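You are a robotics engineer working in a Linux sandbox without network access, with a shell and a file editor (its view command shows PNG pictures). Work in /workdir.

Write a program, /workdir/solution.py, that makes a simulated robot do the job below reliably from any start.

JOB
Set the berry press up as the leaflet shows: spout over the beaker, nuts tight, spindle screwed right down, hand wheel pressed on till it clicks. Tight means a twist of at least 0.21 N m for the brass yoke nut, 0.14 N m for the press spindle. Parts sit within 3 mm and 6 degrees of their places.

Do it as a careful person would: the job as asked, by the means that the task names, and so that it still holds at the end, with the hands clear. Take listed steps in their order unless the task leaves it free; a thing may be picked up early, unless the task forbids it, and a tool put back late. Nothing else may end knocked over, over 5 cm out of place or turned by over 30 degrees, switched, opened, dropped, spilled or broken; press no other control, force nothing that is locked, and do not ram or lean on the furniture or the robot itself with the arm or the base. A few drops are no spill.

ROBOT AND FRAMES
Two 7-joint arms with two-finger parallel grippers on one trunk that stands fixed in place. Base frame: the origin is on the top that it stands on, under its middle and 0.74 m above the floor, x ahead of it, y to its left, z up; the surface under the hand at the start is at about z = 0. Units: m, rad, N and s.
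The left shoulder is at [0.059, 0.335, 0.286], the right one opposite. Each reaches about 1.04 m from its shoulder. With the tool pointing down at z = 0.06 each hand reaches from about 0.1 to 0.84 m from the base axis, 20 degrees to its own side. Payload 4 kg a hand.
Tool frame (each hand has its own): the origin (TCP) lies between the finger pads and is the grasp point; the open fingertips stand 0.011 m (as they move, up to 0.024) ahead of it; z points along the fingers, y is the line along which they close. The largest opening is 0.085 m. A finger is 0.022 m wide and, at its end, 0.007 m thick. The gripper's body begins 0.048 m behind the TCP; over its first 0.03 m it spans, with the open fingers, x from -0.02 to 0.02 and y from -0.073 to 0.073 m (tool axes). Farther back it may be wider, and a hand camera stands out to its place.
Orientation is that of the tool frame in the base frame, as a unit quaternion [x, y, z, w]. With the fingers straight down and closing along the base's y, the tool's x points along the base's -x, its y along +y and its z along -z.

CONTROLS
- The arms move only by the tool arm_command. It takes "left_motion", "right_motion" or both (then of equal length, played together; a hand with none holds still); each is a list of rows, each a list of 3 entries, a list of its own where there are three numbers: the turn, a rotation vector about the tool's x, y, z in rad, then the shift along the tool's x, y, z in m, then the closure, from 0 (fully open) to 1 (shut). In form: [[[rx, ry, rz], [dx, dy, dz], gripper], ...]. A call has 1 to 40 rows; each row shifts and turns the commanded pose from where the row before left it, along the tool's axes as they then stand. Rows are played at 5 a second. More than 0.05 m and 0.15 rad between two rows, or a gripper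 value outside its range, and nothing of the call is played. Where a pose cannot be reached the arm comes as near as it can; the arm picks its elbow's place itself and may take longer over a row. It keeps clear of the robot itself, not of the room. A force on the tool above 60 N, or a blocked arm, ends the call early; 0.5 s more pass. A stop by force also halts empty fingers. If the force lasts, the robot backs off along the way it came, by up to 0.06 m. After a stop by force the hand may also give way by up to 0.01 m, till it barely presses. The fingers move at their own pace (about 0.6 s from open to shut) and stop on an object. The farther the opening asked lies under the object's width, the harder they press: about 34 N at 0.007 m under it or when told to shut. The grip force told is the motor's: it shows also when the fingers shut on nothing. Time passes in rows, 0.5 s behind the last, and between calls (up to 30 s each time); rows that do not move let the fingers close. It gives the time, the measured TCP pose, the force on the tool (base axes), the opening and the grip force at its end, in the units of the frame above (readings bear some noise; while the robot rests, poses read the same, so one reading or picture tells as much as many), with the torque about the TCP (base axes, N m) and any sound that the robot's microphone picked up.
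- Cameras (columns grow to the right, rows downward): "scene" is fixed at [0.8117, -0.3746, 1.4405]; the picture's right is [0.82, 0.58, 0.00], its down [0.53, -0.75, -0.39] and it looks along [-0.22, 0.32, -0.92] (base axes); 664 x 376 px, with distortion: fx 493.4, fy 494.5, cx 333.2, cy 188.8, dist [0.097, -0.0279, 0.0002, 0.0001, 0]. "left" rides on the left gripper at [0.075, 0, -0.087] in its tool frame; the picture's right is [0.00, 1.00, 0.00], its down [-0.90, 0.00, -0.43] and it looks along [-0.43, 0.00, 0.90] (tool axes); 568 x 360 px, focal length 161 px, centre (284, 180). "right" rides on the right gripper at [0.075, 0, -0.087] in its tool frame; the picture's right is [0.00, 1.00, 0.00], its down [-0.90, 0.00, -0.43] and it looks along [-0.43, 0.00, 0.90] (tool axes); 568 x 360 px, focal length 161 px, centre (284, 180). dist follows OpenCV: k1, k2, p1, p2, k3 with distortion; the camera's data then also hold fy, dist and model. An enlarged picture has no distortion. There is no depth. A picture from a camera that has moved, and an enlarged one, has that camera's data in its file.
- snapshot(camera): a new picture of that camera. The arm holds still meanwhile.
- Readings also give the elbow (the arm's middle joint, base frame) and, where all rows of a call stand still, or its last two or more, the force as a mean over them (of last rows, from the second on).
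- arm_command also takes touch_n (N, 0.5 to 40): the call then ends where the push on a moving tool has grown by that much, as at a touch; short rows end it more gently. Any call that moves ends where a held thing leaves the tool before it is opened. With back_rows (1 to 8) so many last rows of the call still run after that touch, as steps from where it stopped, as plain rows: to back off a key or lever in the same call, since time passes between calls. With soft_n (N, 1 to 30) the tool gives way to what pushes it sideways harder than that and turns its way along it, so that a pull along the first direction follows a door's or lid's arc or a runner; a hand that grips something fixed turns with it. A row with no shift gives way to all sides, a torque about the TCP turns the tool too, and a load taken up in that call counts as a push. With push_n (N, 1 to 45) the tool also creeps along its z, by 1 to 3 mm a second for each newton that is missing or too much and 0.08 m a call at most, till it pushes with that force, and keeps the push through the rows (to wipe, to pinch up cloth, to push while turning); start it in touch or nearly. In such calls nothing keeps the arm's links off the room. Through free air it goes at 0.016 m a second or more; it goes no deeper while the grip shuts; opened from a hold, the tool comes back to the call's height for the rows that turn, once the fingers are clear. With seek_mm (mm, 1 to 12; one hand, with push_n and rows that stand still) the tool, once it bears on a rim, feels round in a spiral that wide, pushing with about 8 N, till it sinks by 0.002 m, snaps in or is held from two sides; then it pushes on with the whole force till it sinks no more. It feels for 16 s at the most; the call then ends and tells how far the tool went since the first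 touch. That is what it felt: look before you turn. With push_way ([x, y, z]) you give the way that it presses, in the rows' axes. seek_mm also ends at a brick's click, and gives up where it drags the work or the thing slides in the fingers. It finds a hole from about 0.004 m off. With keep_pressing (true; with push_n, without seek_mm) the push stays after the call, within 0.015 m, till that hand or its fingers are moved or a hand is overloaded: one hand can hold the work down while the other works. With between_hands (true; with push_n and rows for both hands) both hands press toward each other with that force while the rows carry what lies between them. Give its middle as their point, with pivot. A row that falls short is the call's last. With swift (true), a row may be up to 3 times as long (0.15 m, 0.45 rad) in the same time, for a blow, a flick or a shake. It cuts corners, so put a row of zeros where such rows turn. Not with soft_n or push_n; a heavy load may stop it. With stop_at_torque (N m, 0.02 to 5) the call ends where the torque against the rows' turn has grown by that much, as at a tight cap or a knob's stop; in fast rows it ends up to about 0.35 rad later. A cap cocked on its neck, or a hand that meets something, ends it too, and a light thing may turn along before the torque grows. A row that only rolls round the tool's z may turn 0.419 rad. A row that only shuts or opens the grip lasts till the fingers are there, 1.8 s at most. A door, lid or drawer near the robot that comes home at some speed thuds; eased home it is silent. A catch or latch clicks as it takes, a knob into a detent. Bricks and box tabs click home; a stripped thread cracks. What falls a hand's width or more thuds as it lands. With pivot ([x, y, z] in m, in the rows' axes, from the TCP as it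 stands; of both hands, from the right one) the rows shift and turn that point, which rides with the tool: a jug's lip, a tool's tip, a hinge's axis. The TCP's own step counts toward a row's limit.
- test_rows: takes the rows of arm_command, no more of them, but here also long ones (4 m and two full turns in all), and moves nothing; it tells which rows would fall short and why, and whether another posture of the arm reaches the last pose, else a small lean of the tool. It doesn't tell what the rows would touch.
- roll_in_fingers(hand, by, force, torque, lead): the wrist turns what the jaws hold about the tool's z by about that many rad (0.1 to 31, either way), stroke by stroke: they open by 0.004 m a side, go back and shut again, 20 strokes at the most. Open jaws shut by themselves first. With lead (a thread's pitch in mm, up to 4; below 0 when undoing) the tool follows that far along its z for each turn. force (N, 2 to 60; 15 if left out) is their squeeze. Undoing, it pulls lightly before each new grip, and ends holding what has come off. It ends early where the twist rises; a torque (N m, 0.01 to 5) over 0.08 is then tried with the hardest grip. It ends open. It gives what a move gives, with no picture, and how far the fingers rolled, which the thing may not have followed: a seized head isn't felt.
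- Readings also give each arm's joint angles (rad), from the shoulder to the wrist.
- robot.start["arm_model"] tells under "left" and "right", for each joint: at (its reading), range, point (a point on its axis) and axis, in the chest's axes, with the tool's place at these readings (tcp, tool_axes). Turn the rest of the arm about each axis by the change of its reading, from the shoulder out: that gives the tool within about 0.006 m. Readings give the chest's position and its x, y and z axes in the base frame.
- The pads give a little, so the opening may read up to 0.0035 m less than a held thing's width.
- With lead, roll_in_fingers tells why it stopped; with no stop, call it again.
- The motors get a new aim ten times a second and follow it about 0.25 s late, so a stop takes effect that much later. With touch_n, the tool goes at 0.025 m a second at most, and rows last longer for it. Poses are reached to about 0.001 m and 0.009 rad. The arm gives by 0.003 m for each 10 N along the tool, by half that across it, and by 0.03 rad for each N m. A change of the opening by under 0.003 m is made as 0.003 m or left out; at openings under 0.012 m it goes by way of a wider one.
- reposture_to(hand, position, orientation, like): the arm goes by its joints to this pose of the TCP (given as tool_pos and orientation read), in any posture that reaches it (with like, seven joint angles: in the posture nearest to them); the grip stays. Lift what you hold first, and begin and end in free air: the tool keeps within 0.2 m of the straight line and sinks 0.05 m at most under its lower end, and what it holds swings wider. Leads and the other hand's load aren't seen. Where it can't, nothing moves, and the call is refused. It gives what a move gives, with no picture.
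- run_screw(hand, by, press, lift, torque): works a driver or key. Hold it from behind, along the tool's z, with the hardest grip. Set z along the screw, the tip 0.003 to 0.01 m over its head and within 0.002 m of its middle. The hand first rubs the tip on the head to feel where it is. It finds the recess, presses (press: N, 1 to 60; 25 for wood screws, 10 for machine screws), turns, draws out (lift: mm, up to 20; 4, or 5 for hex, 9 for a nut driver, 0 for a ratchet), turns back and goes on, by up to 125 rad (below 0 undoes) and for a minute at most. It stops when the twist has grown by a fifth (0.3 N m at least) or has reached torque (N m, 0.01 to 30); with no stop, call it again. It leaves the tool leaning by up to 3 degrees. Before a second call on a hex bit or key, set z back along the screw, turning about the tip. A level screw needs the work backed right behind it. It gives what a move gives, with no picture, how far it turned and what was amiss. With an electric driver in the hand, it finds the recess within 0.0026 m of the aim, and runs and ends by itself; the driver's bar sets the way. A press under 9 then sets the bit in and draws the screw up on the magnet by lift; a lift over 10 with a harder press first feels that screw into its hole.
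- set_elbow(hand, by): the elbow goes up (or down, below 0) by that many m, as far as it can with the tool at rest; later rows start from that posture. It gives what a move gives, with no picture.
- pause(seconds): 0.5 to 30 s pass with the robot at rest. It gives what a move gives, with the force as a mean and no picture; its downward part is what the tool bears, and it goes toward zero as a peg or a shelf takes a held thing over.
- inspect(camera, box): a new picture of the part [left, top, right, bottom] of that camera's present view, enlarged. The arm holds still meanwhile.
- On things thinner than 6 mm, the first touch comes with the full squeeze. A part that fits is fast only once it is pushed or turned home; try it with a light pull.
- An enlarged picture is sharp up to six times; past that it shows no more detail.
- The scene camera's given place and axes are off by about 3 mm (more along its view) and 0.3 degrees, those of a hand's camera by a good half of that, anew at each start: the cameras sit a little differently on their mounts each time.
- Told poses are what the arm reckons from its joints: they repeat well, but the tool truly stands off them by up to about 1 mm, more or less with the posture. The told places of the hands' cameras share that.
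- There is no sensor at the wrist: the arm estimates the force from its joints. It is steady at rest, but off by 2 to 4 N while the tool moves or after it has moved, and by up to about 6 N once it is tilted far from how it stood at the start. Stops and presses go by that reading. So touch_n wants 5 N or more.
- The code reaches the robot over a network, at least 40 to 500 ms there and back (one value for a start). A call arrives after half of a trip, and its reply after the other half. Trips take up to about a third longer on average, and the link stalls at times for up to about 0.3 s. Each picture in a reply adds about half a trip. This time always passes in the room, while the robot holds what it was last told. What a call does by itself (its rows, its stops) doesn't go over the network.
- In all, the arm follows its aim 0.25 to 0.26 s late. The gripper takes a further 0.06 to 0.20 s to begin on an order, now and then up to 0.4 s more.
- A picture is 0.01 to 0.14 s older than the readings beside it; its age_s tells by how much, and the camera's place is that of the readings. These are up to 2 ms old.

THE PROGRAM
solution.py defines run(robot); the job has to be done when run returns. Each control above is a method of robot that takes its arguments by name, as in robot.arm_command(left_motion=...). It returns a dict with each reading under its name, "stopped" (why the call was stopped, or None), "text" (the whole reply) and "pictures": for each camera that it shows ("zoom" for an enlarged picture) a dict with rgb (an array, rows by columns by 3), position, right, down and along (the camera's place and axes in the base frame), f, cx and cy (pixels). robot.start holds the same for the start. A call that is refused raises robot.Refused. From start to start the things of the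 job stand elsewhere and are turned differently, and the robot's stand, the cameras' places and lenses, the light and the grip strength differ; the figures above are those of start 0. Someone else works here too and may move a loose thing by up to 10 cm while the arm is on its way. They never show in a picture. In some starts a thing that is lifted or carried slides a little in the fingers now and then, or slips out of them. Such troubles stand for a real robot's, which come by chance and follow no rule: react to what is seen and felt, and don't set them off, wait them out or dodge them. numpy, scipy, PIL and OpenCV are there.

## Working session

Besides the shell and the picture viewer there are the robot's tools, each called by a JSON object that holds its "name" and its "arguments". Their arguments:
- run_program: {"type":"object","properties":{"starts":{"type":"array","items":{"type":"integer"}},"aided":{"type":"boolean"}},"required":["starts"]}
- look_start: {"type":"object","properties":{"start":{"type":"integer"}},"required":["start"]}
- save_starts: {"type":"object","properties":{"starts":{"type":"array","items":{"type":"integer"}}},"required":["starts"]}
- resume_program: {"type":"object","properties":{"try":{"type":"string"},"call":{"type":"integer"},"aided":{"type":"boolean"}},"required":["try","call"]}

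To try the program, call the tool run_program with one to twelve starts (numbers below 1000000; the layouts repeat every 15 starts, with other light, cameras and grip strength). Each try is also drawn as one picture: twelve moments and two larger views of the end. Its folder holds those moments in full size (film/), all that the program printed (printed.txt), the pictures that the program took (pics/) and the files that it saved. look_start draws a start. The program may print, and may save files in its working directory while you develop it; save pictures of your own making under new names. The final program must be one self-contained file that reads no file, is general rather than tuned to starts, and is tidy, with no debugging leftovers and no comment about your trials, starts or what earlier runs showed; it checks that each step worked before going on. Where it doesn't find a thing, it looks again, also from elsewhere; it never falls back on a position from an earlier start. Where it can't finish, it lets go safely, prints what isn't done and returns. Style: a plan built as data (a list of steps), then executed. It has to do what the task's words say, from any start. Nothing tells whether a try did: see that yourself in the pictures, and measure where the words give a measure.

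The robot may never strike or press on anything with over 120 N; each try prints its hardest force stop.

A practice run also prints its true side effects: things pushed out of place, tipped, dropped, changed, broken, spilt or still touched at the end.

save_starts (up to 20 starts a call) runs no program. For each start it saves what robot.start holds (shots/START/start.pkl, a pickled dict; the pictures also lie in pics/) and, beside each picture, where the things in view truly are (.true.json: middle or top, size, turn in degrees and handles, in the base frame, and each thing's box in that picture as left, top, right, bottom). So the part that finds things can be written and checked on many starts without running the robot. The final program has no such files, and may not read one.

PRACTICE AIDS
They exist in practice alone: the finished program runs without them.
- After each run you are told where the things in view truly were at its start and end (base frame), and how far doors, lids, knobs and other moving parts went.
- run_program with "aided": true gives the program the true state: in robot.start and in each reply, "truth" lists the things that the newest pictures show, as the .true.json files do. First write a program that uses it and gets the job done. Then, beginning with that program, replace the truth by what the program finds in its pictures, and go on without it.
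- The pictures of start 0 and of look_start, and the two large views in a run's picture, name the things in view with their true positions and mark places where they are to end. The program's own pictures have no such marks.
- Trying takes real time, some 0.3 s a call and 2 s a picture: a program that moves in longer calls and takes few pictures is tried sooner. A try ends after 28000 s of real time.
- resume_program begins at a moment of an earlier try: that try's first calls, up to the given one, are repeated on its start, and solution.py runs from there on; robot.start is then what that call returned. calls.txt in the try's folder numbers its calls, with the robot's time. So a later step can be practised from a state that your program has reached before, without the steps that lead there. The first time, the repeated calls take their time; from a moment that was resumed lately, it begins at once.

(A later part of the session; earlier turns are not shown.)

```bash
cd /workdir && cat src/a_geometry.py src/b_vision.py
```

```text
"""Set up the berry press as its leaflet shows.

PLAN, at the end of the file, lists the steps; run() carries them out. The parts are found by
their colours in a survey of the table, measured by their edges from close by, measured again in
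the fingers, set down by touch and looked at once more before the next step begins.

A pose is a 4 x 4 matrix in the base frame. A part's origin is the foot of its axis, with z up.
"""
import itertools
from dataclasses import dataclass, field, replace
from functools import cached_property

import cv2
import numpy as np
from scipy.ndimage import gaussian_filter1d
from scipy.spatial.transform import Rotation

UP = np.array([0.0, 0.0, 1.0])


class Trouble(Exception):
    """A step did not go as it should."""


class Lost(Trouble):
    """A thing is not where it was, so the table has to be looked over again."""


# ---------------------------------------------------------------------------------------------
# Geometry
# ---------------------------------------------------------------------------------------------

def rigid(six):
    """Pose(s) from a shift and a rotation vector."""
    six = np.asarray(six, float)
    flat = six.reshape(-1, 6)
    poses = np.tile(np.eye(4), (len(flat), 1, 1))
    poses[:, :3, :3] = Rotation.from_rotvec(flat[:, 3:]).as_matrix()
    poses[:, :3, 3] = flat[:, :3]
    return poses.reshape(six.shape[:-1] + (4, 4))


def at(x=0.0, y=0.0, z=0.0, yaw=0.0):
    return rigid([x, y, z, 0, 0, yaw])


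def frame_from(x_axis, y_axis, z_axis, origin):
    return np.vstack([np.column_stack([x_axis, y_axis, z_axis, origin]), [0, 0, 0, 1]])


def pitched(angle):
    return rigid([0, 0, 0, 0, angle, 0])


DOWN = np.diag([1.0, -1.0, -1.0, 1.0])
inverse = np.linalg.inv
norm = np.linalg.norm


def carry(pose, points):
    """Points given in the frame(s) of pose, in the outer frame."""
    return np.asarray(points, float) @ np.swapaxes(pose[..., :3, :3], -1, -2) + pose[..., None, :3, 3]


def raised(pose, height):
    return at(z=height) @ pose


def turn_of(pose):
    return Rotation.from_matrix(pose[..., :3, :3]).as_rotvec()


def yaw_of(pose):
    return np.arctan2(pose[..., 1, 0], pose[..., 0, 0])


def lean_of(pose):
    """Angle between the pose's z and the upright."""
    return float(np.arccos(np.clip(pose[2, 2], -1, 1)))


def wrap(angle):
    return (angle + np.pi) % (2 * np.pi) - np.pi


def span(half, step):
    count = int(round(half / step))
    return np.arange(-count, count + 1) * step


def grid(*axes):
    return np.stack(np.meshgrid(*axes, indexing="ij"), -1).reshape(-1, len(axes)).astype(float)


def lattice(**ranges):
    """Shifts and turns, as rows of six, from the values that some of x, y, z, rx, ry and rz are to take."""
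    return grid(*[ranges.get(name, [0]) for name in ("x", "y", "z", "rx", "ry", "rz")])


def outside(*gaps):
    """Signed distance to a solid, from the signed gaps to its faces."""
    gaps = np.array(gaps)
    return norm(np.maximum(gaps, 0), axis=0) + np.minimum(gaps.max(0), 0)


def drum(radius, z0, z1, x=0.0, y=0.0, bore=-1.0):
    """Signed distance to a cylinder, or a tube, along z."""
    def distance(p):
        r = np.hypot(p[..., 0] - x, p[..., 1] - y)
        return outside(np.maximum(r - radius, bore - r), np.maximum(z0 - p[..., 2], p[..., 2] - z1))
    return distance


def brick(x0, x1, y0, y1, z0, z1):
    """Signed distance to a box."""
    def distance(p):
        return outside(*np.moveaxis(np.maximum([x0, y0, z0] - p, p - [x1, y1, z1]), -1, 0))
    return distance


def rod(start, end, radius):
    """Signed distance to a rod with round ends."""
    def distance(p):
        share = np.clip((p - start) @ (end - start) / (norm(end - start) ** 2 + 1e-12), 0, 1)
        return norm(p - start - share[..., None] * (end - start), axis=-1) - radius
    return distance


# ---------------------------------------------------------------------------------------------
# Pictures, and fitting a part's edges to them
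# ---------------------------------------------------------------------------------------------

def ring(radius, z, x=0.0, y=0.0, count=48, arc=(0, 360)):
    """Edge points (place and direction) on a level circle."""
    a = np.radians(arc[0] + (arc[1] - arc[0]) * (np.arange(count) + 0.5) / count)
    return np.c_[x + radius * np.cos(a), y + radius * np.sin(a), z + 0 * a, -np.sin(a), np.cos(a), 0 * a]


def stroke(start, end, count=12):
    """Edge points on a straight line."""
    way = np.subtract(end, start)
    return np.c_[np.linspace(start, end, count), np.tile(way / norm(way), (count, 1))]


def border(x0, x1, y0, y1, z, step=0.005):
    """Edge points on a level rectangle."""
    corners = np.array([[x0, y0, z], [x1, y0, z], [x1, y1, z], [x0, y1, z], [x0, y0, z]])
    return np.vstack([stroke(a, b, int(norm(b - a) / step) + 3)[1:-1] for a, b in zip(corners, corners[1:])])


def facing(eye, radius, z, count=12):
    """Edge points on that arc of a level circle about z which faces eye."""
    middle = np.degrees(np.arctan2(eye[1], eye[0]))
    half = 0.85 * np.degrees(np.arccos(min(1.0, radius / np.hypot(eye[0], eye[1]))))
    return ring(radius, z, count=count if half > 35 else 0, arc=(middle - half, middle + half))


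def flanks(eye, radius, z0, z1, count=10, x=0.0):
    """Edge points on the outline of a cylinder along z, as it looks from eye."""
    off = np.arccos(min(1.0, radius / np.hypot(eye[0] - x, eye[1])))
    sides = np.arctan2(eye[1], eye[0] - x) + np.array([-off, off])
    return np.vstack([stroke([x + radius * np.cos(a), radius * np.sin(a), z0],
                             [x + radius * np.cos(a), radius * np.sin(a), z1], count if off > 0.6 else 0)
                      for a in sides])


class View:
    """A picture, with the pose of its camera (x right, y down, z ahead)."""

    def __init__(self, picture, camera=None, tool=None, opening=0.0, screens=()):
        self.rgb = np.asarray(picture["rgb"])
        self.focal = np.array([picture["f"], picture.get("fy", picture["f"])])
        self.centre = np.array([picture["cx"], picture["cy"]]) - 0.5
        self.bend = picture.get("dist", (0.0, 0.0))[:2]
        self.size = np.array(self.rgb.shape[1::-1])
        if camera is None:
            camera = frame_from(*[picture[k] for k in ("right", "down", "along", "position")])
        self.camera, self.tool, self.opening, self.screens = camera, tool, opening, screens

    @cached_property
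    def tones(self):
        return np.sqrt(self.rgb.astype(np.float32))

    def pixels(self, points):
        """Pixels of points given in the camera's frame."""
        plane = points[..., :2] / np.maximum(points[..., 2:], 1e-3)
        if self.bend[0]:
            r2 = np.minimum((plane ** 2).sum(-1, keepdims=True), 1.5)
            plane = plane * (1 + self.bend[0] * r2 + self.bend[1] * r2 ** 2)
        return self.centre + self.focal * plane

    def shows(self, points):
        """Which points (camera's frame) are in the picture and not behind the hand or a screen."""
        spots = self.pixels(points)
        seen = ((spots > 2) & (spots < self.size - 3)).all(-1)
        if self.tool is not None:
            mount = inverse(self.tool) @ self.camera
            eye, rays = mount[:3, 3], points @ mount[:3, :3].T + 1e-9
            for low, high in hand_boxes(self.opening):
                first, last = (low - eye) / rays, (high - eye) / rays
                enter, leave = np.minimum(first, last).max(-1), np.maximum(first, last).min(-1)
                seen &= (enter > leave) | (enter > 1) | (leave < 0)
        for thing in self.screens:
            seen &= ~thing.hides(self.camera[:3, 3], carry(self.camera, points))
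        return seen

    def sample(self, image, spots):
        """Values of an image at rows and columns of pixels; nothing beyond its border."""
        spots = np.clip(spots, -9, 9999).astype(np.float32)
        return cv2.remap(image, spots[..., 0], spots[..., 1], cv2.INTER_LINEAR)

    def outline(self, relative, edges):
        """Pixels and unit directions of edge points, for pose(s) relative to the camera."""
        spots = self.pixels(carry(relative, edges[:, :3]))
        ways = self.pixels(carry(relative, edges[:, :3] + 1e-3 * edges[:, 3:])) - spots
        return spots, ways / (norm(ways, axis=-1, keepdims=True) + 1e-9)

    def agreement(self, relative, edges, blur):
        """For each of many poses, how well the picture's edges run along the model's (-1 to 1)."""
        depth = carry(relative[len(relative) // 2], edges[:, :3])[:, 2].mean()
        sigma = max(0.8, blur * self.focal[0] / depth)
        smooth = cv2.GaussianBlur(self.tones, (0, 0), 1.0)
        gx, gy = (cv2.Sobel(smooth, cv2.CV_32F, *order, scale=1 / 8) for order in ((1, 0), (0, 1)))
        power = (gx ** 2 + gy ** 2).sum(2) + 0.12 ** 2
        grain = np.dstack([(gy ** 2 - gx ** 2).sum(2), -2 * (gx * gy).sum(2)]) / power[..., None]
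        grain = cv2.GaussianBlur(grain, (0, 0), sigma)
        scores = []
        for chunk in np.array_split(relative, len(relative) // 2000 + 1):
            spots, ways = self.outline(chunk, edges)
            found = self.sample(grain, spots)
            scores.append((found[..., 0] * (ways[..., 0] ** 2 - ways[..., 1] ** 2)
                           + found[..., 1] * 2 * ways[..., 0] * ways[..., 1]).mean(1))
        return np.concatenate(scores)

    def find_edges(self, relative, edges, reach):
        """The picture's edge near each model point: pixel, normal, metres a pixel, found or not."""
        spots, ways = self.outline(relative, edges)
        normals = ways[:, ::-1] * [1, -1]
        scale = carry(relative, edges[:, :3])[:, 2] / self.focal[0]
        wide = np.maximum(reach / scale, 1.5)
        steps = span(wide.max() + 3, 0.5)
        lines = spots[:, None] + steps[:, None] * normals[:, None]
        profile = sum(self.sample(self.tones, lines + side * ways[:, None]) for side in (-1.5, 0, 1.5))
        slope = norm(gaussian_filter1d(profile, 1.6, axis=1, order=1), axis=2)
        before, here, after = slope[:, :-2], slope[:, 1:-1], slope[:, 2:]
        away = steps[1:-1] / wide[:, None]
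        peak = (here >= before) & (here > after) & (here > 0.12) & (abs(away) < 1)
        best = (peak * np.sqrt(here) * (1 - 0.6 * away ** 2)).argmax(1)
        pick = np.arange(len(spots)), best
        fine = 0.25 * (before[pick] - after[pick]) / (before[pick] - 2 * here[pick] + after[pick] - 1e-9)
        shift = steps[1:-1][best] + np.clip(fine, -0.5, 0.5)
        return spots + shift[:, None] * normals, normals, scale, peak[pick]


def visible_edges(view, relative, model):
    edges = model(inverse(relative)[:3, 3])
    return edges[view.shows(carry(relative, edges[:, :3]))]


def fit_edges(views, model, relatives, leeway, trials=None, reach=0.0012):
    """Fit the edges of a model to some views.

    relatives(x) gives the model's pose in each view's camera for the unknowns x, which are expected
    to lie within leeway of zero. The fit begins at the best of the trials. Returns x and the share
    of the model's visible edges that the pictures bear out.
    """
    leeway = np.asarray(leeway, float)
    x = np.zeros(len(leeway))
    if trials is not None:
        scores = np.zeros(len(trials))
        for view, first, many in zip(views, relatives(x), relatives(trials)):
            edges = visible_edges(view, first, model)
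            if len(edges):
                scores += view.agreement(many, edges[::len(edges) // 120 + 1], reach / 2)
        x = trials[scores.argmax()].copy()
    free = np.flatnonzero(leeway)
    nudges = np.vstack([np.zeros(len(x)), 1e-5 * np.eye(len(x))[free]])
    support = 0.0
    for width in reach * np.array([1.3, 1.0, 0.7, 0.5, 0.4]):
        sets = [visible_edges(view, relative, model) for view, relative in zip(views, relatives(x))]
        if min(len(edges) for edges in sets) < 10:
            return x, 0.0
        found = [view.find_edges(relative, edges, width)
                 for view, relative, edges in zip(views, relatives(x), sets)]
        for _ in range(4):
            rows, weights, good = [], [], []
            for view, many, edges, (spots, normals, scale, real) in zip(
                    views, relatives(x + nudges), sets, found):
                gaps = ((view.pixels(carry(many, edges[:, :3])) - spots) * normals).sum(-1) * scale
                slack = np.maximum(width / 3, 0.5 * scale)
                rows.append(gaps.T)
                weights.append(real / (1 + (gaps[0] / slack) ** 2) * 12 / len(edges) / 1.5e-4 ** 2)
                good.append(real & (abs(gaps[0]) < np.maximum(3e-4, 0.8 * scale)))
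            rows, weights = np.vstack(rows), np.concatenate(weights)
            slopes = (rows[:, 1:] - rows[:, :1]) / 1e-5
            stiff = leeway[free] ** -2
            x[free] -= np.linalg.solve(slopes.T * weights @ slopes + np.diag(stiff),
                                       slopes.T * weights @ rows[:, 0] + stiff * x[free])
            support = float(np.concatenate(good).mean())
    return x, support


def fit_pose(views, model, guess, leeway, trials=None, axes=None, reach=0.0012):
    """The pose near guess that the views bear out best; the unknowns are shifts and turns in axes."""
    axes = guess if axes is None else axes
    rest = inverse(axes) @ guess
    leads = [inverse(view.camera) @ axes for view in views]
    x, support = fit_edges(views, model, lambda x: [lead @ rigid(x) @ rest for lead in leads],
                           leeway, trials, reach)
    return axes @ rigid(x) @ rest, support
```

```bash
cd /workdir && cat src/c_parts.py
```

```text
# ---------------------------------------------------------------------------------------------
# The parts: their shapes, their looks and how they can be held
# ---------------------------------------------------------------------------------------------

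POST_X = 0.078
BEAKER_Y = -0.088
TILTS = np.radians([0, 3, -3, 10, -10, 20, -20, 30, -30, 38, -38, 45, -45, 52, -52])
ALL_ROUND = np.radians(np.arange(0, 360, 15))


def fingertip(opening):
    """How far the fingertips stand ahead of the TCP."""
    return np.sqrt(0.0571 ** 2 - (opening / 2 - 0.0054) ** 2) - 0.0324


@dataclass
class Grip:
    """The tool's pose in a part's frame, the width gripped, and the opening before and after."""
    pose: np.ndarray
    width: float
    gap: float
    cost: float = 0.0
    seats: bool = True


def pinches(height, width, gap, y=0.0, yaws=(0,), tilts=TILTS, **more):
    """Grips from above, upright or tilted, whose pads come down to height."""
    return [Grip(at(yaw=yaw) @ at(0, y, height + 0.008 * np.cos(tilt) + 0.011 * abs(np.sin(tilt)), flip)
                 @ pitched(tilt) @ DOWN @ at(z=0.008 - fingertip(width)), width, gap, abs(tilt), **more)
            for tilt in tilts for yaw in yaws for flip in ((0, np.pi) if y else (0,))]


def disc(radius, bore=0.0):
    points = grid(span(radius, 0.002), span(radius, 0.002))
    return points[(norm(points, axis=1) <= radius) & (norm(points, axis=1) >= bore)]


def patch(x0, x1, y0, y1, mirrored=(1, 1)):
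    points = grid(np.arange(x0, x1 + 1e-6, 0.002), np.arange(y0, y1 + 1e-6, 0.002))
    return np.vstack([points, points * mirrored])


@dataclass(eq=False)
class Kind:
    """A kind of thing.

    solids: signed distances that fill it. edges(eye): its edge points as they look from eye.
    looks: the colours that it shows from above, as (colours, height, points).
    turns: the yaws that leave it as it is.
    """
    name: str
    radius: float
    height: float
    solids: list
    edges: object = None
    looks: list = field(default_factory=list)
    turns: np.ndarray = field(default_factory=lambda: np.zeros(1))
    grips: list = field(default_factory=list)

    @property
    def round(self):
        return len(self.turns) > 4

    def distance(self, points):
        return np.min([solid(points) for solid in self.solids], axis=0)

    @cached_property
    def balls(self):
        """Balls (x, y, z, radius) that fill it."""
        points = grid(span(self.radius, 0.003), span(self.radius, 0.003), np.arange(0.003, self.height, 0.003))
        depth = -self.distance(points)
        points, sizes, balls = points[depth > 0], np.maximum(depth[depth > 0], 0.003), []
        while len(points):
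            best = sizes.argmax()
            balls.append([*points[best], sizes[best]])
            apart = norm(points - points[best], axis=1) > sizes[best] + 0.009
            points, sizes = points[apart], sizes[apart]
        return np.array(balls)


@dataclass(eq=False)
class Thing:
    kind: Kind
    pose: np.ndarray
    fitted: bool = False
    examined: bool = False

    def distance(self, points):
        return self.kind.distance((points - self.pose[:3, 3]) @ self.pose[:3, :3])

    def hides(self, eye, points):
        """Which points lie behind it, seen from eye."""
        rays = (points - eye) / norm(points - eye, axis=-1, keepdims=True)
        far = norm(self.pose[:3, 3] - eye) + span(self.kind.radius + self.kind.height, 0.004)
        far = np.clip(far[:, None], 0, norm(points - eye, axis=-1) - 0.006)
        return (self.distance(eye + far[..., None] * rays) < 0.002).any(0)

    def points(self, edges=None):
        """Its edge points in the base frame, as they look from aslant above."""
        return carry(self.pose, (edges or self.kind.edges)(np.array([0.2, 0.0, 0.4]))[:, :3])


def base_edges(eye):
    sides = [stroke([s * x0, y0, 0.0135], [s * x1, y1, 0.0135], 10) for s in (1, -1)
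             for x0, y0, x1, y1 in ((0.094, -0.044, 0.094, 0.05), (0.04, -0.048, 0.09, -0.048),
                                    (0.04, 0.054, 0.09, 0.054), (0.0353, -0.054, 0.0353, -0.12))]
    return np.vstack([*sides, stroke([-0.031, -0.124, 0.0135], [0.031, -0.124, 0.0135], 10)])


def ring_edges(eye):
    return np.vstack([ring(0.0279, 0.0224, y=BEAKER_Y), ring(0.0306, 0.0224, y=BEAKER_Y)])


def pedestal_edges(eye):
    return np.vstack([ring(0.0456, 0.086), ring(0.0404, 0.086)])


def stud_edges(eye, x):
    return np.vstack([ring(0.003, 0.2315, x, count=16), flanks(eye, 0.004, 0.219, 0.229, 6, x)])


def post_edges(eye):
    return np.vstack([edges for x in (POST_X, -POST_X) for edges in (
        stud_edges(eye, x), ring(0.007, 0.2005, x, count=20), flanks(eye, 0.007, 0.17, 0.197, 6, x))])


def yoke_end_edges(side):
    """The edges that show where a stud stands out of the yoke."""
    x = side * POST_X
    sides = [stroke([x - side * 0.02, y, 0.2155], [x + side * 0.014, y, 0.2155], 6) for y in (-0.0145, 0.0145)]
    return lambda eye: np.vstack([stud_edges(eye, x), stud_edges(eye, x), *sides])


def spout_edges(eye):
    return np.vstack([stroke([x, -0.06, 0.023], [x, -0.08, 0.020], 14) for x in (-0.0108, 0.0108)])


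def rim_edges(eye):
    return np.vstack([ring(0.0555, 0.0305, arc=(-70, 250)), ring(0.0525, 0.0305, arc=(-70, 250))])


def yoke_edges(eye):
    holes = [ring(0.0048, 0.016, x, count=14) for x in (POST_X, -POST_X)]
    return np.vstack([border(-0.0955, 0.0955, -0.0145, 0.0145, 0.0155, 0.007), *holes, bush_edges(eye)])


def bush_edges(eye):
    return np.vstack([ring(0.0145, 0.022, count=24), ring(0.0095, 0.022, count=24)])


def spindle_edges(eye):
    arcs = [facing(eye, r, z, 7) for r, z in ((0.0055, 0.003), (0.0138, 0.078), (0.0138, 0.0935), (0.0115, 0.096))]
    return np.vstack([flanks(eye, 0.0055, 0.004, 0.027), flanks(eye, 0.0138, 0.079, 0.093, 7), *arcs])


def thread_edges(eye):
    return np.vstack([spindle_edges(eye), *[facing(eye, 0.007, z, 4) for z in np.linspace(0.031, 0.075, 12)]])


def head_edges(eye):
    return np.vstack([ring(0.0115, 0.096, count=24), ring(0.0138, 0.0935, count=24),
                      flanks(eye, 0.0138, 0.079, 0.093, 5), facing(eye, 0.0138, 0.078, 8)])


def rim_of_basket(eye):
    return np.vstack([ring(0.0411, 0.075), ring(0.0372, 0.075)])


def knob_edges(eye):
    return np.vstack([ring(0.011, 0.026, count=20), ring(0.009, 0.028, count=20)])


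def leaflet_point(x, share):
    """The point of the leaflet's sheet that lies a share of the way up."""
    return [x, -0.0965 + 0.15 * share, 0.265 * share]


def leaflet_row(colours, share, x0, x1):
    _, y, z = leaflet_point(0, share)
    return colours, z, patch(x0, x1, y - 0.004, y + 0.004)


def leaflet_edges(eye):
    uprights = [stroke(leaflet_point(x, 0.05), leaflet_point(x, 0.95), 20) for x in (-0.21, 0.21)]
    levels = [stroke(leaflet_point(-0.2, share), leaflet_point(0.2, share), 30) for share in (0, 1)]
    return np.vstack(uprights + levels)


def leaflet_wedge(p):
    return outside(abs(p[..., 0]) - 0.21, p[..., 2] - 0.265, 0.492 * p[..., 2] - 0.87 * (p[..., 1] + 0.0965)) - 0.004


INK = "red brown black brass wood"
GROUND = "table shade"

LEAFLET = Kind(
    "leaflet", 0.23, 0.265, [leaflet_wedge], leaflet_edges,
    [(GROUND, 0.0, patch(-0.2, 0.2, -0.125, -0.11)), (GROUND, 0.0, patch(0.225, 0.24, -0.09, -0.03, (-1, 1))),
     leaflet_row("pale", 0.03, -0.2, 0.2), leaflet_row("pale", 0.32, -0.2, 0.08), leaflet_row("pale", 0.93, 0, 0.2),
     leaflet_row("pale", 0.5, -0.2, 0.2), leaflet_row("pale", 0.62, -0.2, 0.2), leaflet_row("pale", 0.15, -0.2, 0),
     leaflet_row(INK, 0.2, 0.02, 0.19), leaflet_row(INK, 0.4, -0.18, 0.17), leaflet_row(INK, 0.68, -0.17, 0.17)])

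WALL = Kind("wall", 9.0, 9.0, [lambda p: -p[..., 1]])

FRAME = Kind(
    "press frame", 0.13, 0.2315,
    [brick(-0.095, 0.095, -0.05, 0.055, 0, 0.015), brick(-0.036, 0.036, -0.125, 0, 0, 0.015),
     drum(0.031, 0, 0.0225, y=BEAKER_Y), drum(0.025, 0, 0.07), drum(0.046, 0.066, 0.086),
     *[drum(radius, 0, top, x) for x in (POST_X, -POST_X) for radius, top in ((0.007, 0.2005), (0.004, 0.2315))]],
    lambda eye: np.vstack([base_edges(eye), ring_edges(eye)[::2], pedestal_edges(eye)[::2]]),
    [("red", 0.014, patch(0.05, 0.09, -0.044, 0.05, (-1, 1))), ("red", 0.014, patch(-0.03, 0.03, -0.12, -0.05)),
     (GROUND, 0.0, patch(0.046, 0.09, -0.12, -0.06, (-1, 1))),
     (GROUND, 0.0, patch(0.104, 0.116, -0.045, 0.05, (-1, 1)))])

HOLDER = Kind(
    "spindle holder", 0.057, 0.04, [brick(-0.04, 0.04, -0.04, 0.04, 0, 0.01), drum(0.016, 0, 0.04)],
    lambda eye: np.vstack([border(-0.04, 0.04, -0.04, 0.04, 0.01), ring(0.016, 0.04, count=24)]),
    [("brown", 0.01, patch(-0.036, 0.036, 0.02, 0.036, (1, -1))),
     ("brown", 0.01, patch(0.02, 0.036, -0.036, 0.036, (-1, 1))),
     (GROUND, 0.0, np.vstack([patch(-0.04, 0.04, 0.046, 0.052, (1, -1)), patch(0.046, 0.052, -0.04, 0.04, (-1, 1))]))],
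    np.radians([0, 90, 180, 270]))

BEAKER = Kind(
    "beaker", 0.025, 0.055, [drum(0.025, 0, 0.055)],
    lambda eye: np.vstack([ring(0.025, 0.055), ring(0.0217, 0.055), flanks(eye, 0.025, 0.005, 0.05)]),
    [("pale", 0.055, disc(0.026, 0.02)), ("pale shade", 0.055, disc(0.02)), ("shade", 0.045, disc(0.014)),
     (GROUND, 0.0, disc(0.05, 0.038))],
    ALL_ROUND, pinches(0.028, 0.0497, 0.072))

PAN = Kind(
    "juice pan", 0.083, 0.031,
    [drum(0.0555, 0, 0.0305, bore=0.052), drum(0.0555, 0, 0.011), brick(-0.011, 0.011, -0.082, -0.05, 0.008, 0.023)],
    lambda eye: np.vstack([rim_edges(eye), spout_edges(eye)]),
    [("pale", 0.02, disc(0.035)), ("pale", 0.025, disc(0.054, 0.04)), ("pale", 0.02, patch(-0.008, 0.008, -0.08, -0.06)),
     (GROUND, 0.0, disc(0.078, 0.066))],
    grips=pinches(0.013, 0.0037, 0.02, 0.0545)
    + pinches(0.013, 0.0037, 0.02, 0.0545, np.radians([-120, -60, 60, 120]), seats=False))

BASKET = Kind(
    "basket", 0.042, 0.075, [drum(0.042, 0, 0.075, bore=0.037), drum(0.04, 0, 0.05)],
    lambda eye: np.vstack([rim_of_basket(eye), flanks(eye, 0.0413, 0.005, 0.07)]),
    [("red", 0.052, disc(0.022)), ("wood table brown", 0.075, disc(0.042, 0.036)), ("brown wood", 0.06, disc(0.04, 0.03)),
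     (GROUND, 0.0, disc(0.07, 0.056))],
    ALL_ROUND, pinches(0.055, 0.006, 0.022, 0.0392, tilts=TILTS[:9]))

PLATE = Kind(
    "press plate", 0.036, 0.028, [drum(0.036, 0, 0.012), drum(0.011, 0, 0.028)],
    lambda eye: np.vstack([ring(0.036, 0.012), knob_edges(eye)]),
    [("wood", 0.012, disc(0.033, 0.022)), ("wood", 0.016, disc(0.02)), (GROUND, 0.0, disc(0.052, 0.042))],
    ALL_ROUND, pinches(0.014, 0.0221, 0.036))

BLOCK = Kind(
    "pressure block", 0.019, 0.0304, [drum(0.019, 0, 0.0304)],
    lambda eye: np.vstack([ring(0.019, 0.03, count=36), ring(0.01, 0.0304, count=24),
                           flanks(eye, 0.019, 0.003, 0.027, 6), facing(eye, 0.019, 0.0, 8)]),
    [("brown", 0.026, disc(0.019, 0.012)), ("pale", 0.03, disc(0.008)), (GROUND, 0.0, disc(0.04, 0.03))],
    ALL_ROUND, pinches(0.015, 0.0375, 0.056))

YOKE = Kind(
    "yoke", 0.097, 0.022, [brick(-0.096, 0.096, -0.015, 0.015, 0, 0.016), drum(0.0145, 0, 0.022)], yoke_edges,
    [("red", 0.016, patch(0.02, 0.092, -0.01, 0.01)), ("red", 0.016, patch(-0.092, -0.02, -0.01, 0.01)),
     ("brass", 0.022, disc(0.014, 0.008)), (GROUND, 0.0, patch(-0.09, 0.09, 0.024, 0.032, (1, -1)))],
    np.radians([0, 180]), pinches(0.003, 0.0299, 0.05))

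NUT = Kind(
    "nut", 0.0145, 0.017, [drum(0.0145, 0, 0.017)],
    lambda eye: np.vstack([ring(0.0145, 0.017, count=36), ring(0.0044, 0.017, count=16),
                           flanks(eye, 0.0145, 0.002, 0.015, 4), facing(eye, 0.0145, 0.0, 8)]),
    [("brass", 0.014, disc(0.013, 0.006)), (GROUND, 0.0, disc(0.03, 0.022))],
    ALL_ROUND, pinches(0.004, 0.0293, 0.048))

WHEEL = Kind(
    "hand wheel", 0.047, 0.027, [drum(0.047, 0, 0.01), drum(0.021, 0, 0.027)],
    lambda eye: np.vstack([ring(0.047, 0.0093), ring(0.04, 0.01), ring(0.021, 0.024, count=24),
                           ring(0.018, 0.027, count=24)]),
    [("black", 0.01, disc(0.047, 0.04)), ("black", 0.024, disc(0.02)), ("shade table", 0.005, disc(0.038, 0.026)),
     (GROUND, 0.0, disc(0.064, 0.054))],
    ALL_ROUND, pinches(0.012, 0.0416, 0.06))

HEAD_GRIPS = [Grip(at(z=0.086) @ pitched(angle) @ DOWN @ at(x=0.004, z=0.007 - fingertip(0.0276)), 0.0276, 0.044,
                   abs(angle - np.pi / 4)) for angle in np.radians([45, 35, 55, 25, 65])]
SHAFT_GRIPS = [Grip(at(z=station) @ pitched(np.pi / 2) @ grip.pose, grip.width, grip.gap, grip.cost, seats=False)
               for station in (0.06, 0.045, 0.03) for grip in pinches(-0.004, 0.0131, 0.028, yaws=(0, np.pi))]
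SPINDLE = Kind(
    "spindle", 0.014, 0.096, [drum(0.007, 0, 0.08), drum(0.014, 0.078, 0.096)], spindle_edges,
    [("pale", 0.012, patch(0.004, 0.076, -0.004, 0.004)), ("pale", 0.016, patch(0.08, 0.094, -0.011, 0.011)),
     ("table shade brown", 0.004, patch(0.0, 0.07, 0.013, 0.019)),
     ("table shade brown", 0.004, patch(0.0, 0.07, -0.019, -0.013)),
     ("table shade brown", 0.004, np.vstack([patch(-0.016, -0.008, -0.01, 0.01), patch(0.106, 0.114, -0.01, 0.01)]))],
    ALL_ROUND, HEAD_GRIPS + SHAFT_GRIPS)
LYING = at(z=0.0062) @ pitched(np.radians(84.5)) @ at(yaw=np.pi)

UNSEEN_FRAME = Kind("press frame", 0.14, 0.232, [drum(0.14, 0, 0.232)])
ROBOT_FEET = Kind("robot", 0.4, 2.0, [drum(0.06, 0, 0.12), drum(0.045, 0, 2.0),
                                      drum(0.05, 0, 0.33, 0.06, 0.33), drum(0.05, 0, 0.33, 0.06, -0.33)])
```

```bash
cd /workdir && cat src/d_arm.py src/e_survey.py
```

```text
# ---------------------------------------------------------------------------------------------
# One arm: its reach, its outline, its moves and its camera
# ---------------------------------------------------------------------------------------------

UPPER_ARM, FOREARM, HAND_LENGTH = 0.4208, 0.3143, 0.3095
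FULL_OPENING = 0.0851
LENS = rigid([0.075, 0, -0.087, 0, -0.4445, 0]) @ at(yaw=np.pi / 2)
WIDE_BOX = [70, 0, 498, 271]
TOUCH = 6.0


def hand_boxes(opening):
    """Corners of boxes (tool frame) round what the hand hides from its own camera."""
    tip, half = fingertip(opening), opening / 2
    boxes = [(np.array([-0.04, -0.04, -0.15]), np.array([0.03, 0.04, -0.055]))]
    for wide, y0, y1, z0, z1 in ((0.012, half - 0.001, half + 0.013, tip - 0.04, tip + 0.001),
                                 (0.020, half - 0.006, half + 0.032, tip - 0.06, tip - 0.037),
                                 (0.020, 0.0, 0.07, -0.09, tip - 0.055)):
        boxes.append((np.array([-wide, y0, z0]), np.array([wide, y1, z1])))
        boxes.append((np.array([-wide, -y1, z0]), np.array([wide, -y0, z1])))
    return boxes


def hand_balls(opening):
    """Balls (tool frame: x, y, z, radius) that fill the hand and its camera."""
    tip, half = fingertip(opening), opening / 2
    finger = [(x, half + radius, tip - back, radius) for x in (-0.0075, 0, 0.0075)
              for back, radius in ((0.0035, 0.0035), (0.011, 0.004), (0.02, 0.005), (0.03, 0.006))]
    finger += [(0, half + 0.011, tip - 0.044, 0.016), (0, half + 0.018, tip - 0.056, 0.016),
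               (0, 0.034 + 0.55 * half, -0.06, 0.017), (0, 0.052 + 0.1 * half, -0.085, 0.015)]
    body = [(0, 0, -z, 0.039) for z in np.arange(0.085, 0.33, 0.03)]
    body += [(0.083, 0, -0.095, 0.024), (0.055, 0, -0.11, 0.016), (-0.04, 0, -0.088, 0.02)]
    body += [(0.06, y, -0.14, 0.025) for y in (-0.028, 0, 0.028)]
    finger = np.array(finger)
    return np.vstack([finger, finger * [1, -1, 1, 1], body])


def finger_edges(eye):
    """Edge points (tool frame) of the open fingers' pads."""
    edges = []
    for side in (1, -1):
        face = [[0.0119, side * y, z] for y, z in ((0.0435, 0.006), (0.0489, 0.006), (0.0489, -0.0273), (0.0435, -0.0273))]
        edges += [stroke(a, b, count) for a, b, count in zip(face, face[1:] + face[:1], (5, 12, 5, 12))]
        edges.append(stroke([-0.0101, side * 0.0426, 0.006], [-0.0101, side * 0.0426, -0.0273]))
    return np.vstack(edges)


def placed(poses, balls):
    """Balls given in the frame(s) of poses, in the outer frame."""
    centres = carry(poses, balls[:, :3])
    return np.concatenate([centres, np.broadcast_to(balls[:, 3:], centres.shape[:-1] + (1,))], -1)


def link_balls(shoulder, elbows, wrists):
    """Balls along the upper arm and the forearm."""
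    centres = np.concatenate([shoulder + np.linspace(0.45, 1, 6)[:, None] * (elbows - shoulder)[..., None, :],
                              elbows[..., None, :] + np.linspace(0.15, 1, 7)[:, None] * (wrists - elbows)[..., None, :]], -2)
    return np.concatenate([centres, np.full(centres.shape[:-1] + (1,), 0.052)], -1)


def tool_pose(stances):
    """Pose(s) from stances: x, y, z, the lean about two level axes that turn with the tool, and its heading."""
    stances = np.asarray(stances, float)
    return rigid(stances * [1, 1, 1, 0, 0, 1]) @ rigid(stances * [0, 0, 0, 1, 1, 0]) @ DOWN


def between(stances, step=0.02, turn=0.1, eased=False):
    """Stances along the straight legs from each stance to the next, the first one left out."""
    legs = []
    for start, end in zip(stances, stances[1:]):
        way = end - start
        count = max(norm(way[:3]) / step, (norm(way[3:5]) + abs(way[5])) / turn, 1)
        pace = np.ones(int(np.ceil(count)))
        if eased:
            pace = np.r_[0.4, pace, 0.4]
        legs.append(start + np.cumsum(pace)[:, None] / pace.sum() * way)
    return np.vstack(legs)


class Chain:
    """An arm's joints, to foresee where the robot will put its elbow."""

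    def __init__(self, model, chest):
        self.zero, self.limits = np.array(model["at"]), np.array(model["range"])
        self.points, self.axes = carry(chest, model["point"]), np.array(model["axis"]) @ chest[:3, :3].T
        self.tool = chest @ frame_from(*model["tool_axes"], model["tcp"])
        self.twists = np.zeros((7, 4, 4))
        self.twists[:, :3, :3] = np.cross(np.eye(3), self.axes[:, None])
        self.twists[:, :3, 3] = np.cross(self.points, self.axes)

    def place(self, angles):
        """The tool's pose, and a point on each joint's axis and its direction."""
        change = (angles - self.zero)[:, None, None]
        turns = np.eye(4) + np.sin(change) * self.twists + (1 - np.cos(change)) * (self.twists @ self.twists)
        links = np.array(list(itertools.accumulate(turns, np.matmul)))
        return (links[-1] @ self.tool, carry(links, self.points[:, None])[:, 0],
                (links[:, :3, :3] @ self.axes[..., None])[..., 0])

    def track(self, angles, poses, stiff=()):
        """Follow the poses with the least joint motion: angles, elbows and wrists; None beyond the arm's range."""
        found = []
        for pose in poses:
            for _ in range(2):
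                tool, points, axes = self.place(angles)
                slopes = np.vstack([np.cross(axes, tool[:3, 3] - points).T, axes.T])
                slopes[:, list(stiff)] = 0
                error = np.r_[pose[:3, 3] - tool[:3, 3], np.cross(tool[:3, :3].T, pose[:3, :3].T).sum(0) / 2]
                angles = angles + slopes.T @ np.linalg.solve(slopes @ slopes.T + 1e-4 * np.eye(6), error)
            slack = np.minimum(angles - self.limits[:, 0], self.limits[:, 1] - angles).min()
            if slack < 0.04 or norm(error[:3]) > 0.015:
                return None
            found.append((angles, points[3], points[5]))
        return [np.array(column) for column in zip(*found)]


class Arm:
    def __init__(self, robot, readings, name):
        self.robot, self.readings, self.name = robot, readings, name
        self.side = 1 if name == "left" else -1
        self.shoulder = np.array([0.059, 0.33 * self.side, 0.286])
        self.chain = Chain(readings["arm_model"][name], frame_from(*readings["chest axes"], readings["chest position"]))
        self.lens = LENS
        self.closure = 0.0
        self.rest = None
        self.load = self.grip = self.held = None

    # What it reads

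    def reading(self, name):
        return np.asarray(self.readings[f"{self.name}_{name}"], float)

    @property
    def pose(self):
        return frame_from(*Rotation.from_quat(self.reading("orientation")).as_matrix().T, self.reading("tool_pos"))

    @property
    def opening(self):
        return float(self.reading("opening"))

    @property
    def angles(self):
        return self.reading("joint angles")

    def holds(self):
        return abs(self.opening - self.grip.width) < 0.004 and self.opening > self.grip.width / 2

    def body(self):
        """The arm as a thing that is in the other arm's way."""
        tool, points, _ = self.chain.place(self.angles)
        hand = carry(tool, [[0.02, 0, -0.13], [0, 0, -0.04]])
        rods = [rod(points[1], points[3], 0.06), rod(points[3], points[5], 0.06), rod(points[5], hand[0], 0.055),
                rod(*hand, 0.09)]
        return Thing(Kind("arm", 9.0, 9.0, rods), np.eye(4))

    # What it can reach

    def wrist(self, poses):
        return poses[..., :3, 3] - HAND_LENGTH * poses[..., :3, 2]

    def bearing(self, poses):
        way = self.wrist(poses) - self.shoulder
        return np.arctan2(way[..., 1], way[..., 0])

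    def elbow(self, poses):
        """Where the elbow is when it is at its highest."""
        way = self.wrist(poses) - self.shoulder
        length = norm(way, axis=-1, keepdims=True)
        over = UP - way[..., 2:] * way / length ** 2
        ahead = np.minimum((UPPER_ARM ** 2 - FOREARM ** 2 + length ** 2) / (2 * length), UPPER_ARM)
        return (self.shoulder + ahead * way / length
                + np.sqrt(UPPER_ARM ** 2 - ahead ** 2) * over / norm(over, axis=-1, keepdims=True))

    def stance(self, poses, heading=None):
        """The stance(s) of pose(s), with the heading nearest to the one given, or to an untwisted wrist."""
        upright = poses[..., 2, :3] * [1, -1, -1]
        sine = np.hypot(upright[..., 0], upright[..., 1]) + 1e-12
        stances = np.zeros(poses.shape[:-2] + (6,))
        stances[..., 3:5] = upright[..., [1, 0]] * [1, -1] * (np.arctan2(sine, upright[..., 2]) / sine)[..., None]
        middle = self.bearing(poses) if heading is None else heading
        stances[..., 5] = middle + wrap(yaw_of(poses @ DOWN @ rigid(-stances)) - middle)
        stances[..., :3] = poses[..., :3, 3]
        return stances

    def present(self):
        return self.stance(self.pose, self.bearing(self.pose) - self.side * self.angles[6])

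    def twist(self, stances):
        return stances[..., 5] - self.bearing(tool_pose(stances))

    def ease(self, stances):
        """How far the arm is from its limits at each stance, in about metres; below 0 is out of reach."""
        poses = tool_pose(stances)
        way = self.wrist(poses) - self.shoulder
        forearm = self.wrist(poses) - self.elbow(poses)
        bend = np.arccos(np.clip((forearm * poses[..., :3, 2]).sum(-1) / norm(forearm, axis=-1), -1, 1))
        length = norm(way, axis=-1)
        return np.min([0.727 - length, length - 0.265, norm(way[..., :2], axis=-1) - 0.13, 0.2 * (1.98 - bend),
                       0.1 * (2.7 - abs(self.twist(stances)))], axis=0)

    def within_reach(self, stance):
        """The stance, leaned about the TCP by as little as brings it into reach."""
        pose = tool_pose(stance)
        leans = np.array(sorted(span(0.35, 0.025), key=abs))
        swing = at(*stance[:3], self.bearing(pose))
        stances = self.stance(swing @ rigid(lattice(ry=leans)) @ inverse(swing) @ pose, stance[5])
        return stances[np.minimum(self.ease(stances), 0.004).argmax()]

    def rows(self, stances):
        poses = np.concatenate([[self.pose], tool_pose(stances)])
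        steps = inverse(poses[:-1]) @ poses[1:]
        return [[turn.tolist(), step[:3, 3].tolist(), self.closure] for turn, step in zip(turn_of(steps), steps)]

    def can_follow(self, stances):
        """Whether the robot's own check lets the arm go through these stances."""
        path = between([self.present(), *stances], step=0.12, turn=0.4)[:40]
        try:
            return "every row is in reach" in self.robot.test_rows(**{f"{self.name}_motion": self.rows(path)})
        except self.robot.Refused:
            return False

    # How it moves

    def call(self, control, **arguments):
        reply = getattr(self.robot, control)(**arguments)
        self.readings.update(reply)
        if self.load:
            self.load.pose = self.pose @ self.held
        return reply

    def play(self, rows, **options):
        for first in range(0, len(rows), 40):
            reply = self.call("arm_command", **{f"{self.name}_motion": rows[first:first + 40]}, **options)
            if reply["stopped"]:
                break
        return reply

    def still(self, count=1):
        return [[[0, 0, 0], [0, 0, 0], self.closure]] * count

    def follow(self, stances, step=0.04, slack=0.003, **options):
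        """Go through the stances in free air, and mend what is left over at the end."""
        goal = tool_pose(stances[-1])
        path = between([self.present(), *stances], step, 0.14, eased=True)
        for _ in range(4):
            for piece in np.array_split(path, (len(path) + 38) // 39):
                stopped = self.play(self.rows(piece) + self.still(), **options)["stopped"]
                if stopped:
                    raise Trouble(f"the {self.name} arm was stopped on its way: {stopped}")
            error = inverse(self.pose) @ goal
            left_over = norm(error[:3, 3]) + 0.08 * norm(turn_of(error))
            if left_over < slack or left_over > 0.03:
                break
            path = between([self.present(), stances[-1]], 0.01, 0.05)
        if left_over > 0.005:
            raise Trouble(f"the {self.name} arm fell short")

    def glide(self, pose, step=0.02, **options):
        """Go straight to a pose near by."""
        self.follow([self.stance(pose, self.present()[5])], step, **options)

    def withdraw(self, pose, step=0.015):
        """Go straight to a pose near by, leaning as far as the reach asks."""
        self.follow([self.within_reach(self.stance(pose, self.present()[5]))], step)

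    def sink(self, depth, force=TOUCH, step=0.0015):
        """Go straight down by depth at most; tells whether something was touched on the way."""
        count = int(np.ceil(depth / step))
        row = [[0, 0, 0], (self.pose[2, :3] * -depth / count).tolist(), self.closure]
        return bool(self.play([row] * count, touch_n=force)["stopped"])

    def bear_down(self, force, rows=8, **options):
        return self.play(self.still(rows), push_n=force, push_way=(-self.pose[2, :3]).tolist(), **options)

    def set_fingers(self, opening, wait=True):
        self.closure = float(np.clip(1 - opening / FULL_OPENING, 0, 1))
        if wait:
            self.play(self.still(2))

    def straighten(self):
        """Bring the elbow back over the line from the shoulder to the wrist."""
        if norm(self.reading("elbow") - self.elbow(self.pose)) < 0.05 and abs(self.angles[2]) < 1.0:
            return
        like = np.array([-self.bearing(self.pose), 0.2, 0, 1.6, 0, 1.35, -self.side * self.twist(self.present())])
        self.call("reposture_to", hand=self.name, position=self.reading("tool_pos").tolist(),
                  orientation=self.reading("orientation").tolist(), like=like.tolist())

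    # What it sees

    def calibrate(self, picture):
        """Find where the camera sits on the hand, from a picture of the open fingers."""
        steps = span(0.006, 0.001)
        shift, support = fit_edges([View(picture, np.eye(4))], finger_edges, lambda x: [inverse(LENS @ rigid(x))],
                                   [0.003] * 3 + [0] * 3, lattice(x=steps, y=steps, z=steps), 0.001)
        if support > 0.7:
            self.lens = LENS @ rigid(shift)
        return support > 0.7

    def view(self, picture, screens=()):
        return View(picture, self.pose @ self.lens, self.pose, self.opening, screens)

    def would_see(self, poses, points):
        """Which share of the points the camera would see past the hand and its load, at each pose of the tool."""
        blank = {"rgb": np.zeros((360, 568, 3)), "f": 170.0, "cx": 284, "cy": 180}
        view = View(blank, self.lens, np.eye(4), self.opening, [Thing(self.load.kind, self.held)])
        seen = carry(inverse(poses @ self.lens), points)
        return view.shows(seen.reshape(-1, 3)).reshape(seen.shape[:2]).mean(1)

    def look(self, points=None, margin=0.0, screens=()):
        """An enlarged picture that holds the points (base frame) with a margin round them, or a wide one."""
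        box = WIDE_BOX
        if points is not None:
            seen = carry(inverse(self.pose @ self.lens), points)
            spots = np.array([284, 180]) + 161.1 * seen[:, :2] / np.maximum(seen[:, 2:], 0.01)
            border = 161.1 * 1.3 * margin / max(seen[:, 2].mean(), 0.01)
            low, high = spots.min(0) - border, spots.max(0) + border
            half = np.clip(max((high - low) / [568, 360]), 1 / 6, 0.9) * np.array([284, 180])
            middle = np.clip((low + high) / 2, half, [568, 360] - half)
            box = [int(round(v)) for v in (*(middle - half), *(middle + half))]
        return self.view(self.call("inspect", camera=self.name, box=box)["pictures"]["zoom"], screens)


# ---------------------------------------------------------------------------------------------
# Finding things by their colours
# ---------------------------------------------------------------------------------------------

# Mean and spread of log(red / green), log(green / blue) and log(brightness), less the table's.
COLOURS = {
    "table": ((0.0, 0.005, -0.03), (0.02, 0.04, 0.12)),
    "shade": ((0.005, 0.01, -0.45), (0.03, 0.06, 0.22)),
    "wood": ((0.07, 0.14, -0.08), (0.03, 0.055, 0.16)),
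    "brass": ((0.1, 0.45, -0.2), (0.08, 0.16, 0.25)),
    "brown": ((0.27, 0.14, -0.75), (0.09, 0.1, 0.3)),
    "red": ((0.85, -0.05, -0.85), (0.28, 0.1, 0.33)),
    "pale": ((-0.04, -0.14, 0.0), (0.025, 0.055, 0.25)),
    "black": ((-0.02, -0.12, -1.45), (0.05, 0.09, 0.35)),
}
BUFF = np.array([0.085, 0.235, 5.2])
CELL = 0.004


def colour_shares(view):
    """For each pixel, how likely each of COLOURS is; all zero where the hand is in the way."""
    logs = np.log(cv2.GaussianBlur(view.rgb.astype(np.float32), (0, 0), 0.6) + 12)
    tints = np.dstack([logs[..., 0] - logs[..., 1], logs[..., 1] - logs[..., 2], logs.mean(2)])
    ground = carry(inverse(view.camera), grid(np.arange(0.1, 1.0, 0.008), span(0.4, 0.008), [0]))
    samples = view.sample(tints, view.pixels(ground[view.shows(ground)])[None])[0]
    table = BUFF
    for width in (2.5, 1.5, 1, 1, 1):
        weights = np.exp(-0.5 * (((samples - table) / (width * np.array([0.02, 0.025, 0.12]))) ** 2).sum(1))
        table = (weights @ samples + 1e-3 * table) / (weights.sum() + 1e-3)
    tints -= table.astype(np.float32)
    reddest = np.percentile(tints[..., 0], 99.7)
    tints[..., :2] *= np.clip(1.05 / reddest, 0.9, 1.35) if reddest > 0.55 else 1.0
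    plain = np.exp(-0.5 * (((tints - np.float32([0.005, 0.02, -0.05])) / np.float32([0.025, 0.04, 0.15])) ** 2).sum(2))
    sums = cv2.blur(cv2.blur(np.dstack([plain[..., None] * tints, plain]), (61, 61)), (61, 61))
    tints -= sums[..., :3] / (sums[..., 3:] + 0.15)
    odds = np.dstack([(1 + (((tints - np.float32(mean)) / np.float32(spread)) ** 2).sum(2) / 8) ** -5.5
                      / np.prod(spread) ** 0.5 for mean, spread in COLOURS.values()])
    coarse = grid(np.arange(2.5, view.size[1] - 3, 3), np.arange(2.5, view.size[0] - 3, 3))[:, ::-1]
    rays = np.c_[(coarse - view.centre) / view.focal, np.ones(len(coarse))]
    free = view.shows(rays).reshape(len(np.unique(coarse[:, 1])), -1) | (view.tool is None)
    free = cv2.resize(free.astype(np.float32), tuple(view.size.tolist()))
    return (odds / odds.sum(2, keepdims=True) * free[..., None]).astype(np.float32)


class Survey:
    """Plans of the table's colours at any height, drawn from several views."""

    def __init__(self, views):
        self.views = views
        self.shares = [colour_shares(view) for view in views]
        self.cells = np.stack(np.meshgrid(np.arange(-0.1, 1.2, CELL), span(0.72, CELL), indexing="ij"), -1)
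        self.plans = {}

    def plan(self, colours, z):
        z = round(z / CELL) * CELL
        if z not in self.plans:
            points = np.dstack([self.cells, np.full(self.cells.shape[:2], z)])
            total = 0.0
            for view, shares in zip(self.views, self.shares):
                seen = carry(inverse(view.camera), points)
                spots = view.pixels(seen)
                total = total + (np.dstack([view.sample(half, spots) for half in np.dsplit(shares, 2)])
                                 / norm(seen, axis=-1, keepdims=True).astype(np.float32))
            self.plans[z] = total / (total.sum(2, keepdims=True) + 0.3)
        return sum(self.plans[z][..., list(COLOURS).index(name)] for name in colours.split())

    def share(self, colours, points):
        """How much of these colours the table's plane shows at points."""
        cells = np.round((points[..., :2] - self.cells[0, 0]) / CELL).astype(int)
        cells = np.clip(cells, 0, np.array(self.cells.shape[:2]) - 1)
        return self.plan(colours, 0.0)[cells[..., 0], cells[..., 1]]

    def find_wall(self, leaflet):
        """The table's edge behind the leaflet."""
        poses = leaflet @ rigid(lattice(y=np.arange(0.09, 0.17, 0.004), rz=span(0.16, 0.01)))
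        strip = grid(np.r_[-0.5:-0.24:0.01, 0.24:0.5:0.01], [0.006, 0.014], [0])
        before, behind = (self.share(GROUND + " wood", carry(poses, strip * [1, side, 1])) for side in (-1, 1))
        return poses[(before - behind).mean(1).argmax()]

    def match(self, kind):
        """For each cell, how well the kind's looks fit there at best, and at which yaw."""
        plans = [self.plan(colours, z) for colours, z, _ in kind.looks]
        period = 2 * np.pi / (1 if kind is SPINDLE else len(kind.turns))
        yaws = np.arange(0, period, np.radians(7.5)) if period > 1 else [0.0]
        best, best_yaw = np.zeros((2, *self.cells.shape[:2]))
        for yaw in yaws:
            score = 1.0
            for plan, (_, _, points) in zip(plans, kind.looks):
                spots = np.round(points @ at(yaw=yaw)[:2, :2].T / CELL).astype(int)
                half = abs(spots).max()
                kernel = np.zeros((2 * half + 1, 2 * half + 1), np.float32)
                np.add.at(kernel, tuple((spots + half).T), 1 / len(spots))
                score = score * (cv2.filter2D(plan, -1, kernel, borderType=cv2.BORDER_CONSTANT) + 0.002)
            best_yaw[score > best] = yaw
            best = np.maximum(best, score)
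        return best ** (1 / len(plans)), best_yaw

    def find(self, kind, others, count=1):
        """The likeliest poses of a kind on the table beside the other things, with their scores."""
        scores, yaws = self.match(kind)
        ground = np.dstack([self.cells, np.full(scores.shape, 0.008)])
        for other in others:
            if {kind, other.kind} != {SPINDLE, HOLDER}:
                scores[other.distance(ground) < 0.005] = 0
        found = []
        for _ in range(count):
            cell = np.unravel_index(scores.argmax(), scores.shape)
            pose = at(*self.cells[cell], yaw=yaws[cell])
            found.append((pose @ LYING if kind is SPINDLE else pose, scores[cell]))
            scores[norm(self.cells - self.cells[cell], axis=2) < 0.028] = 0
        return found
```

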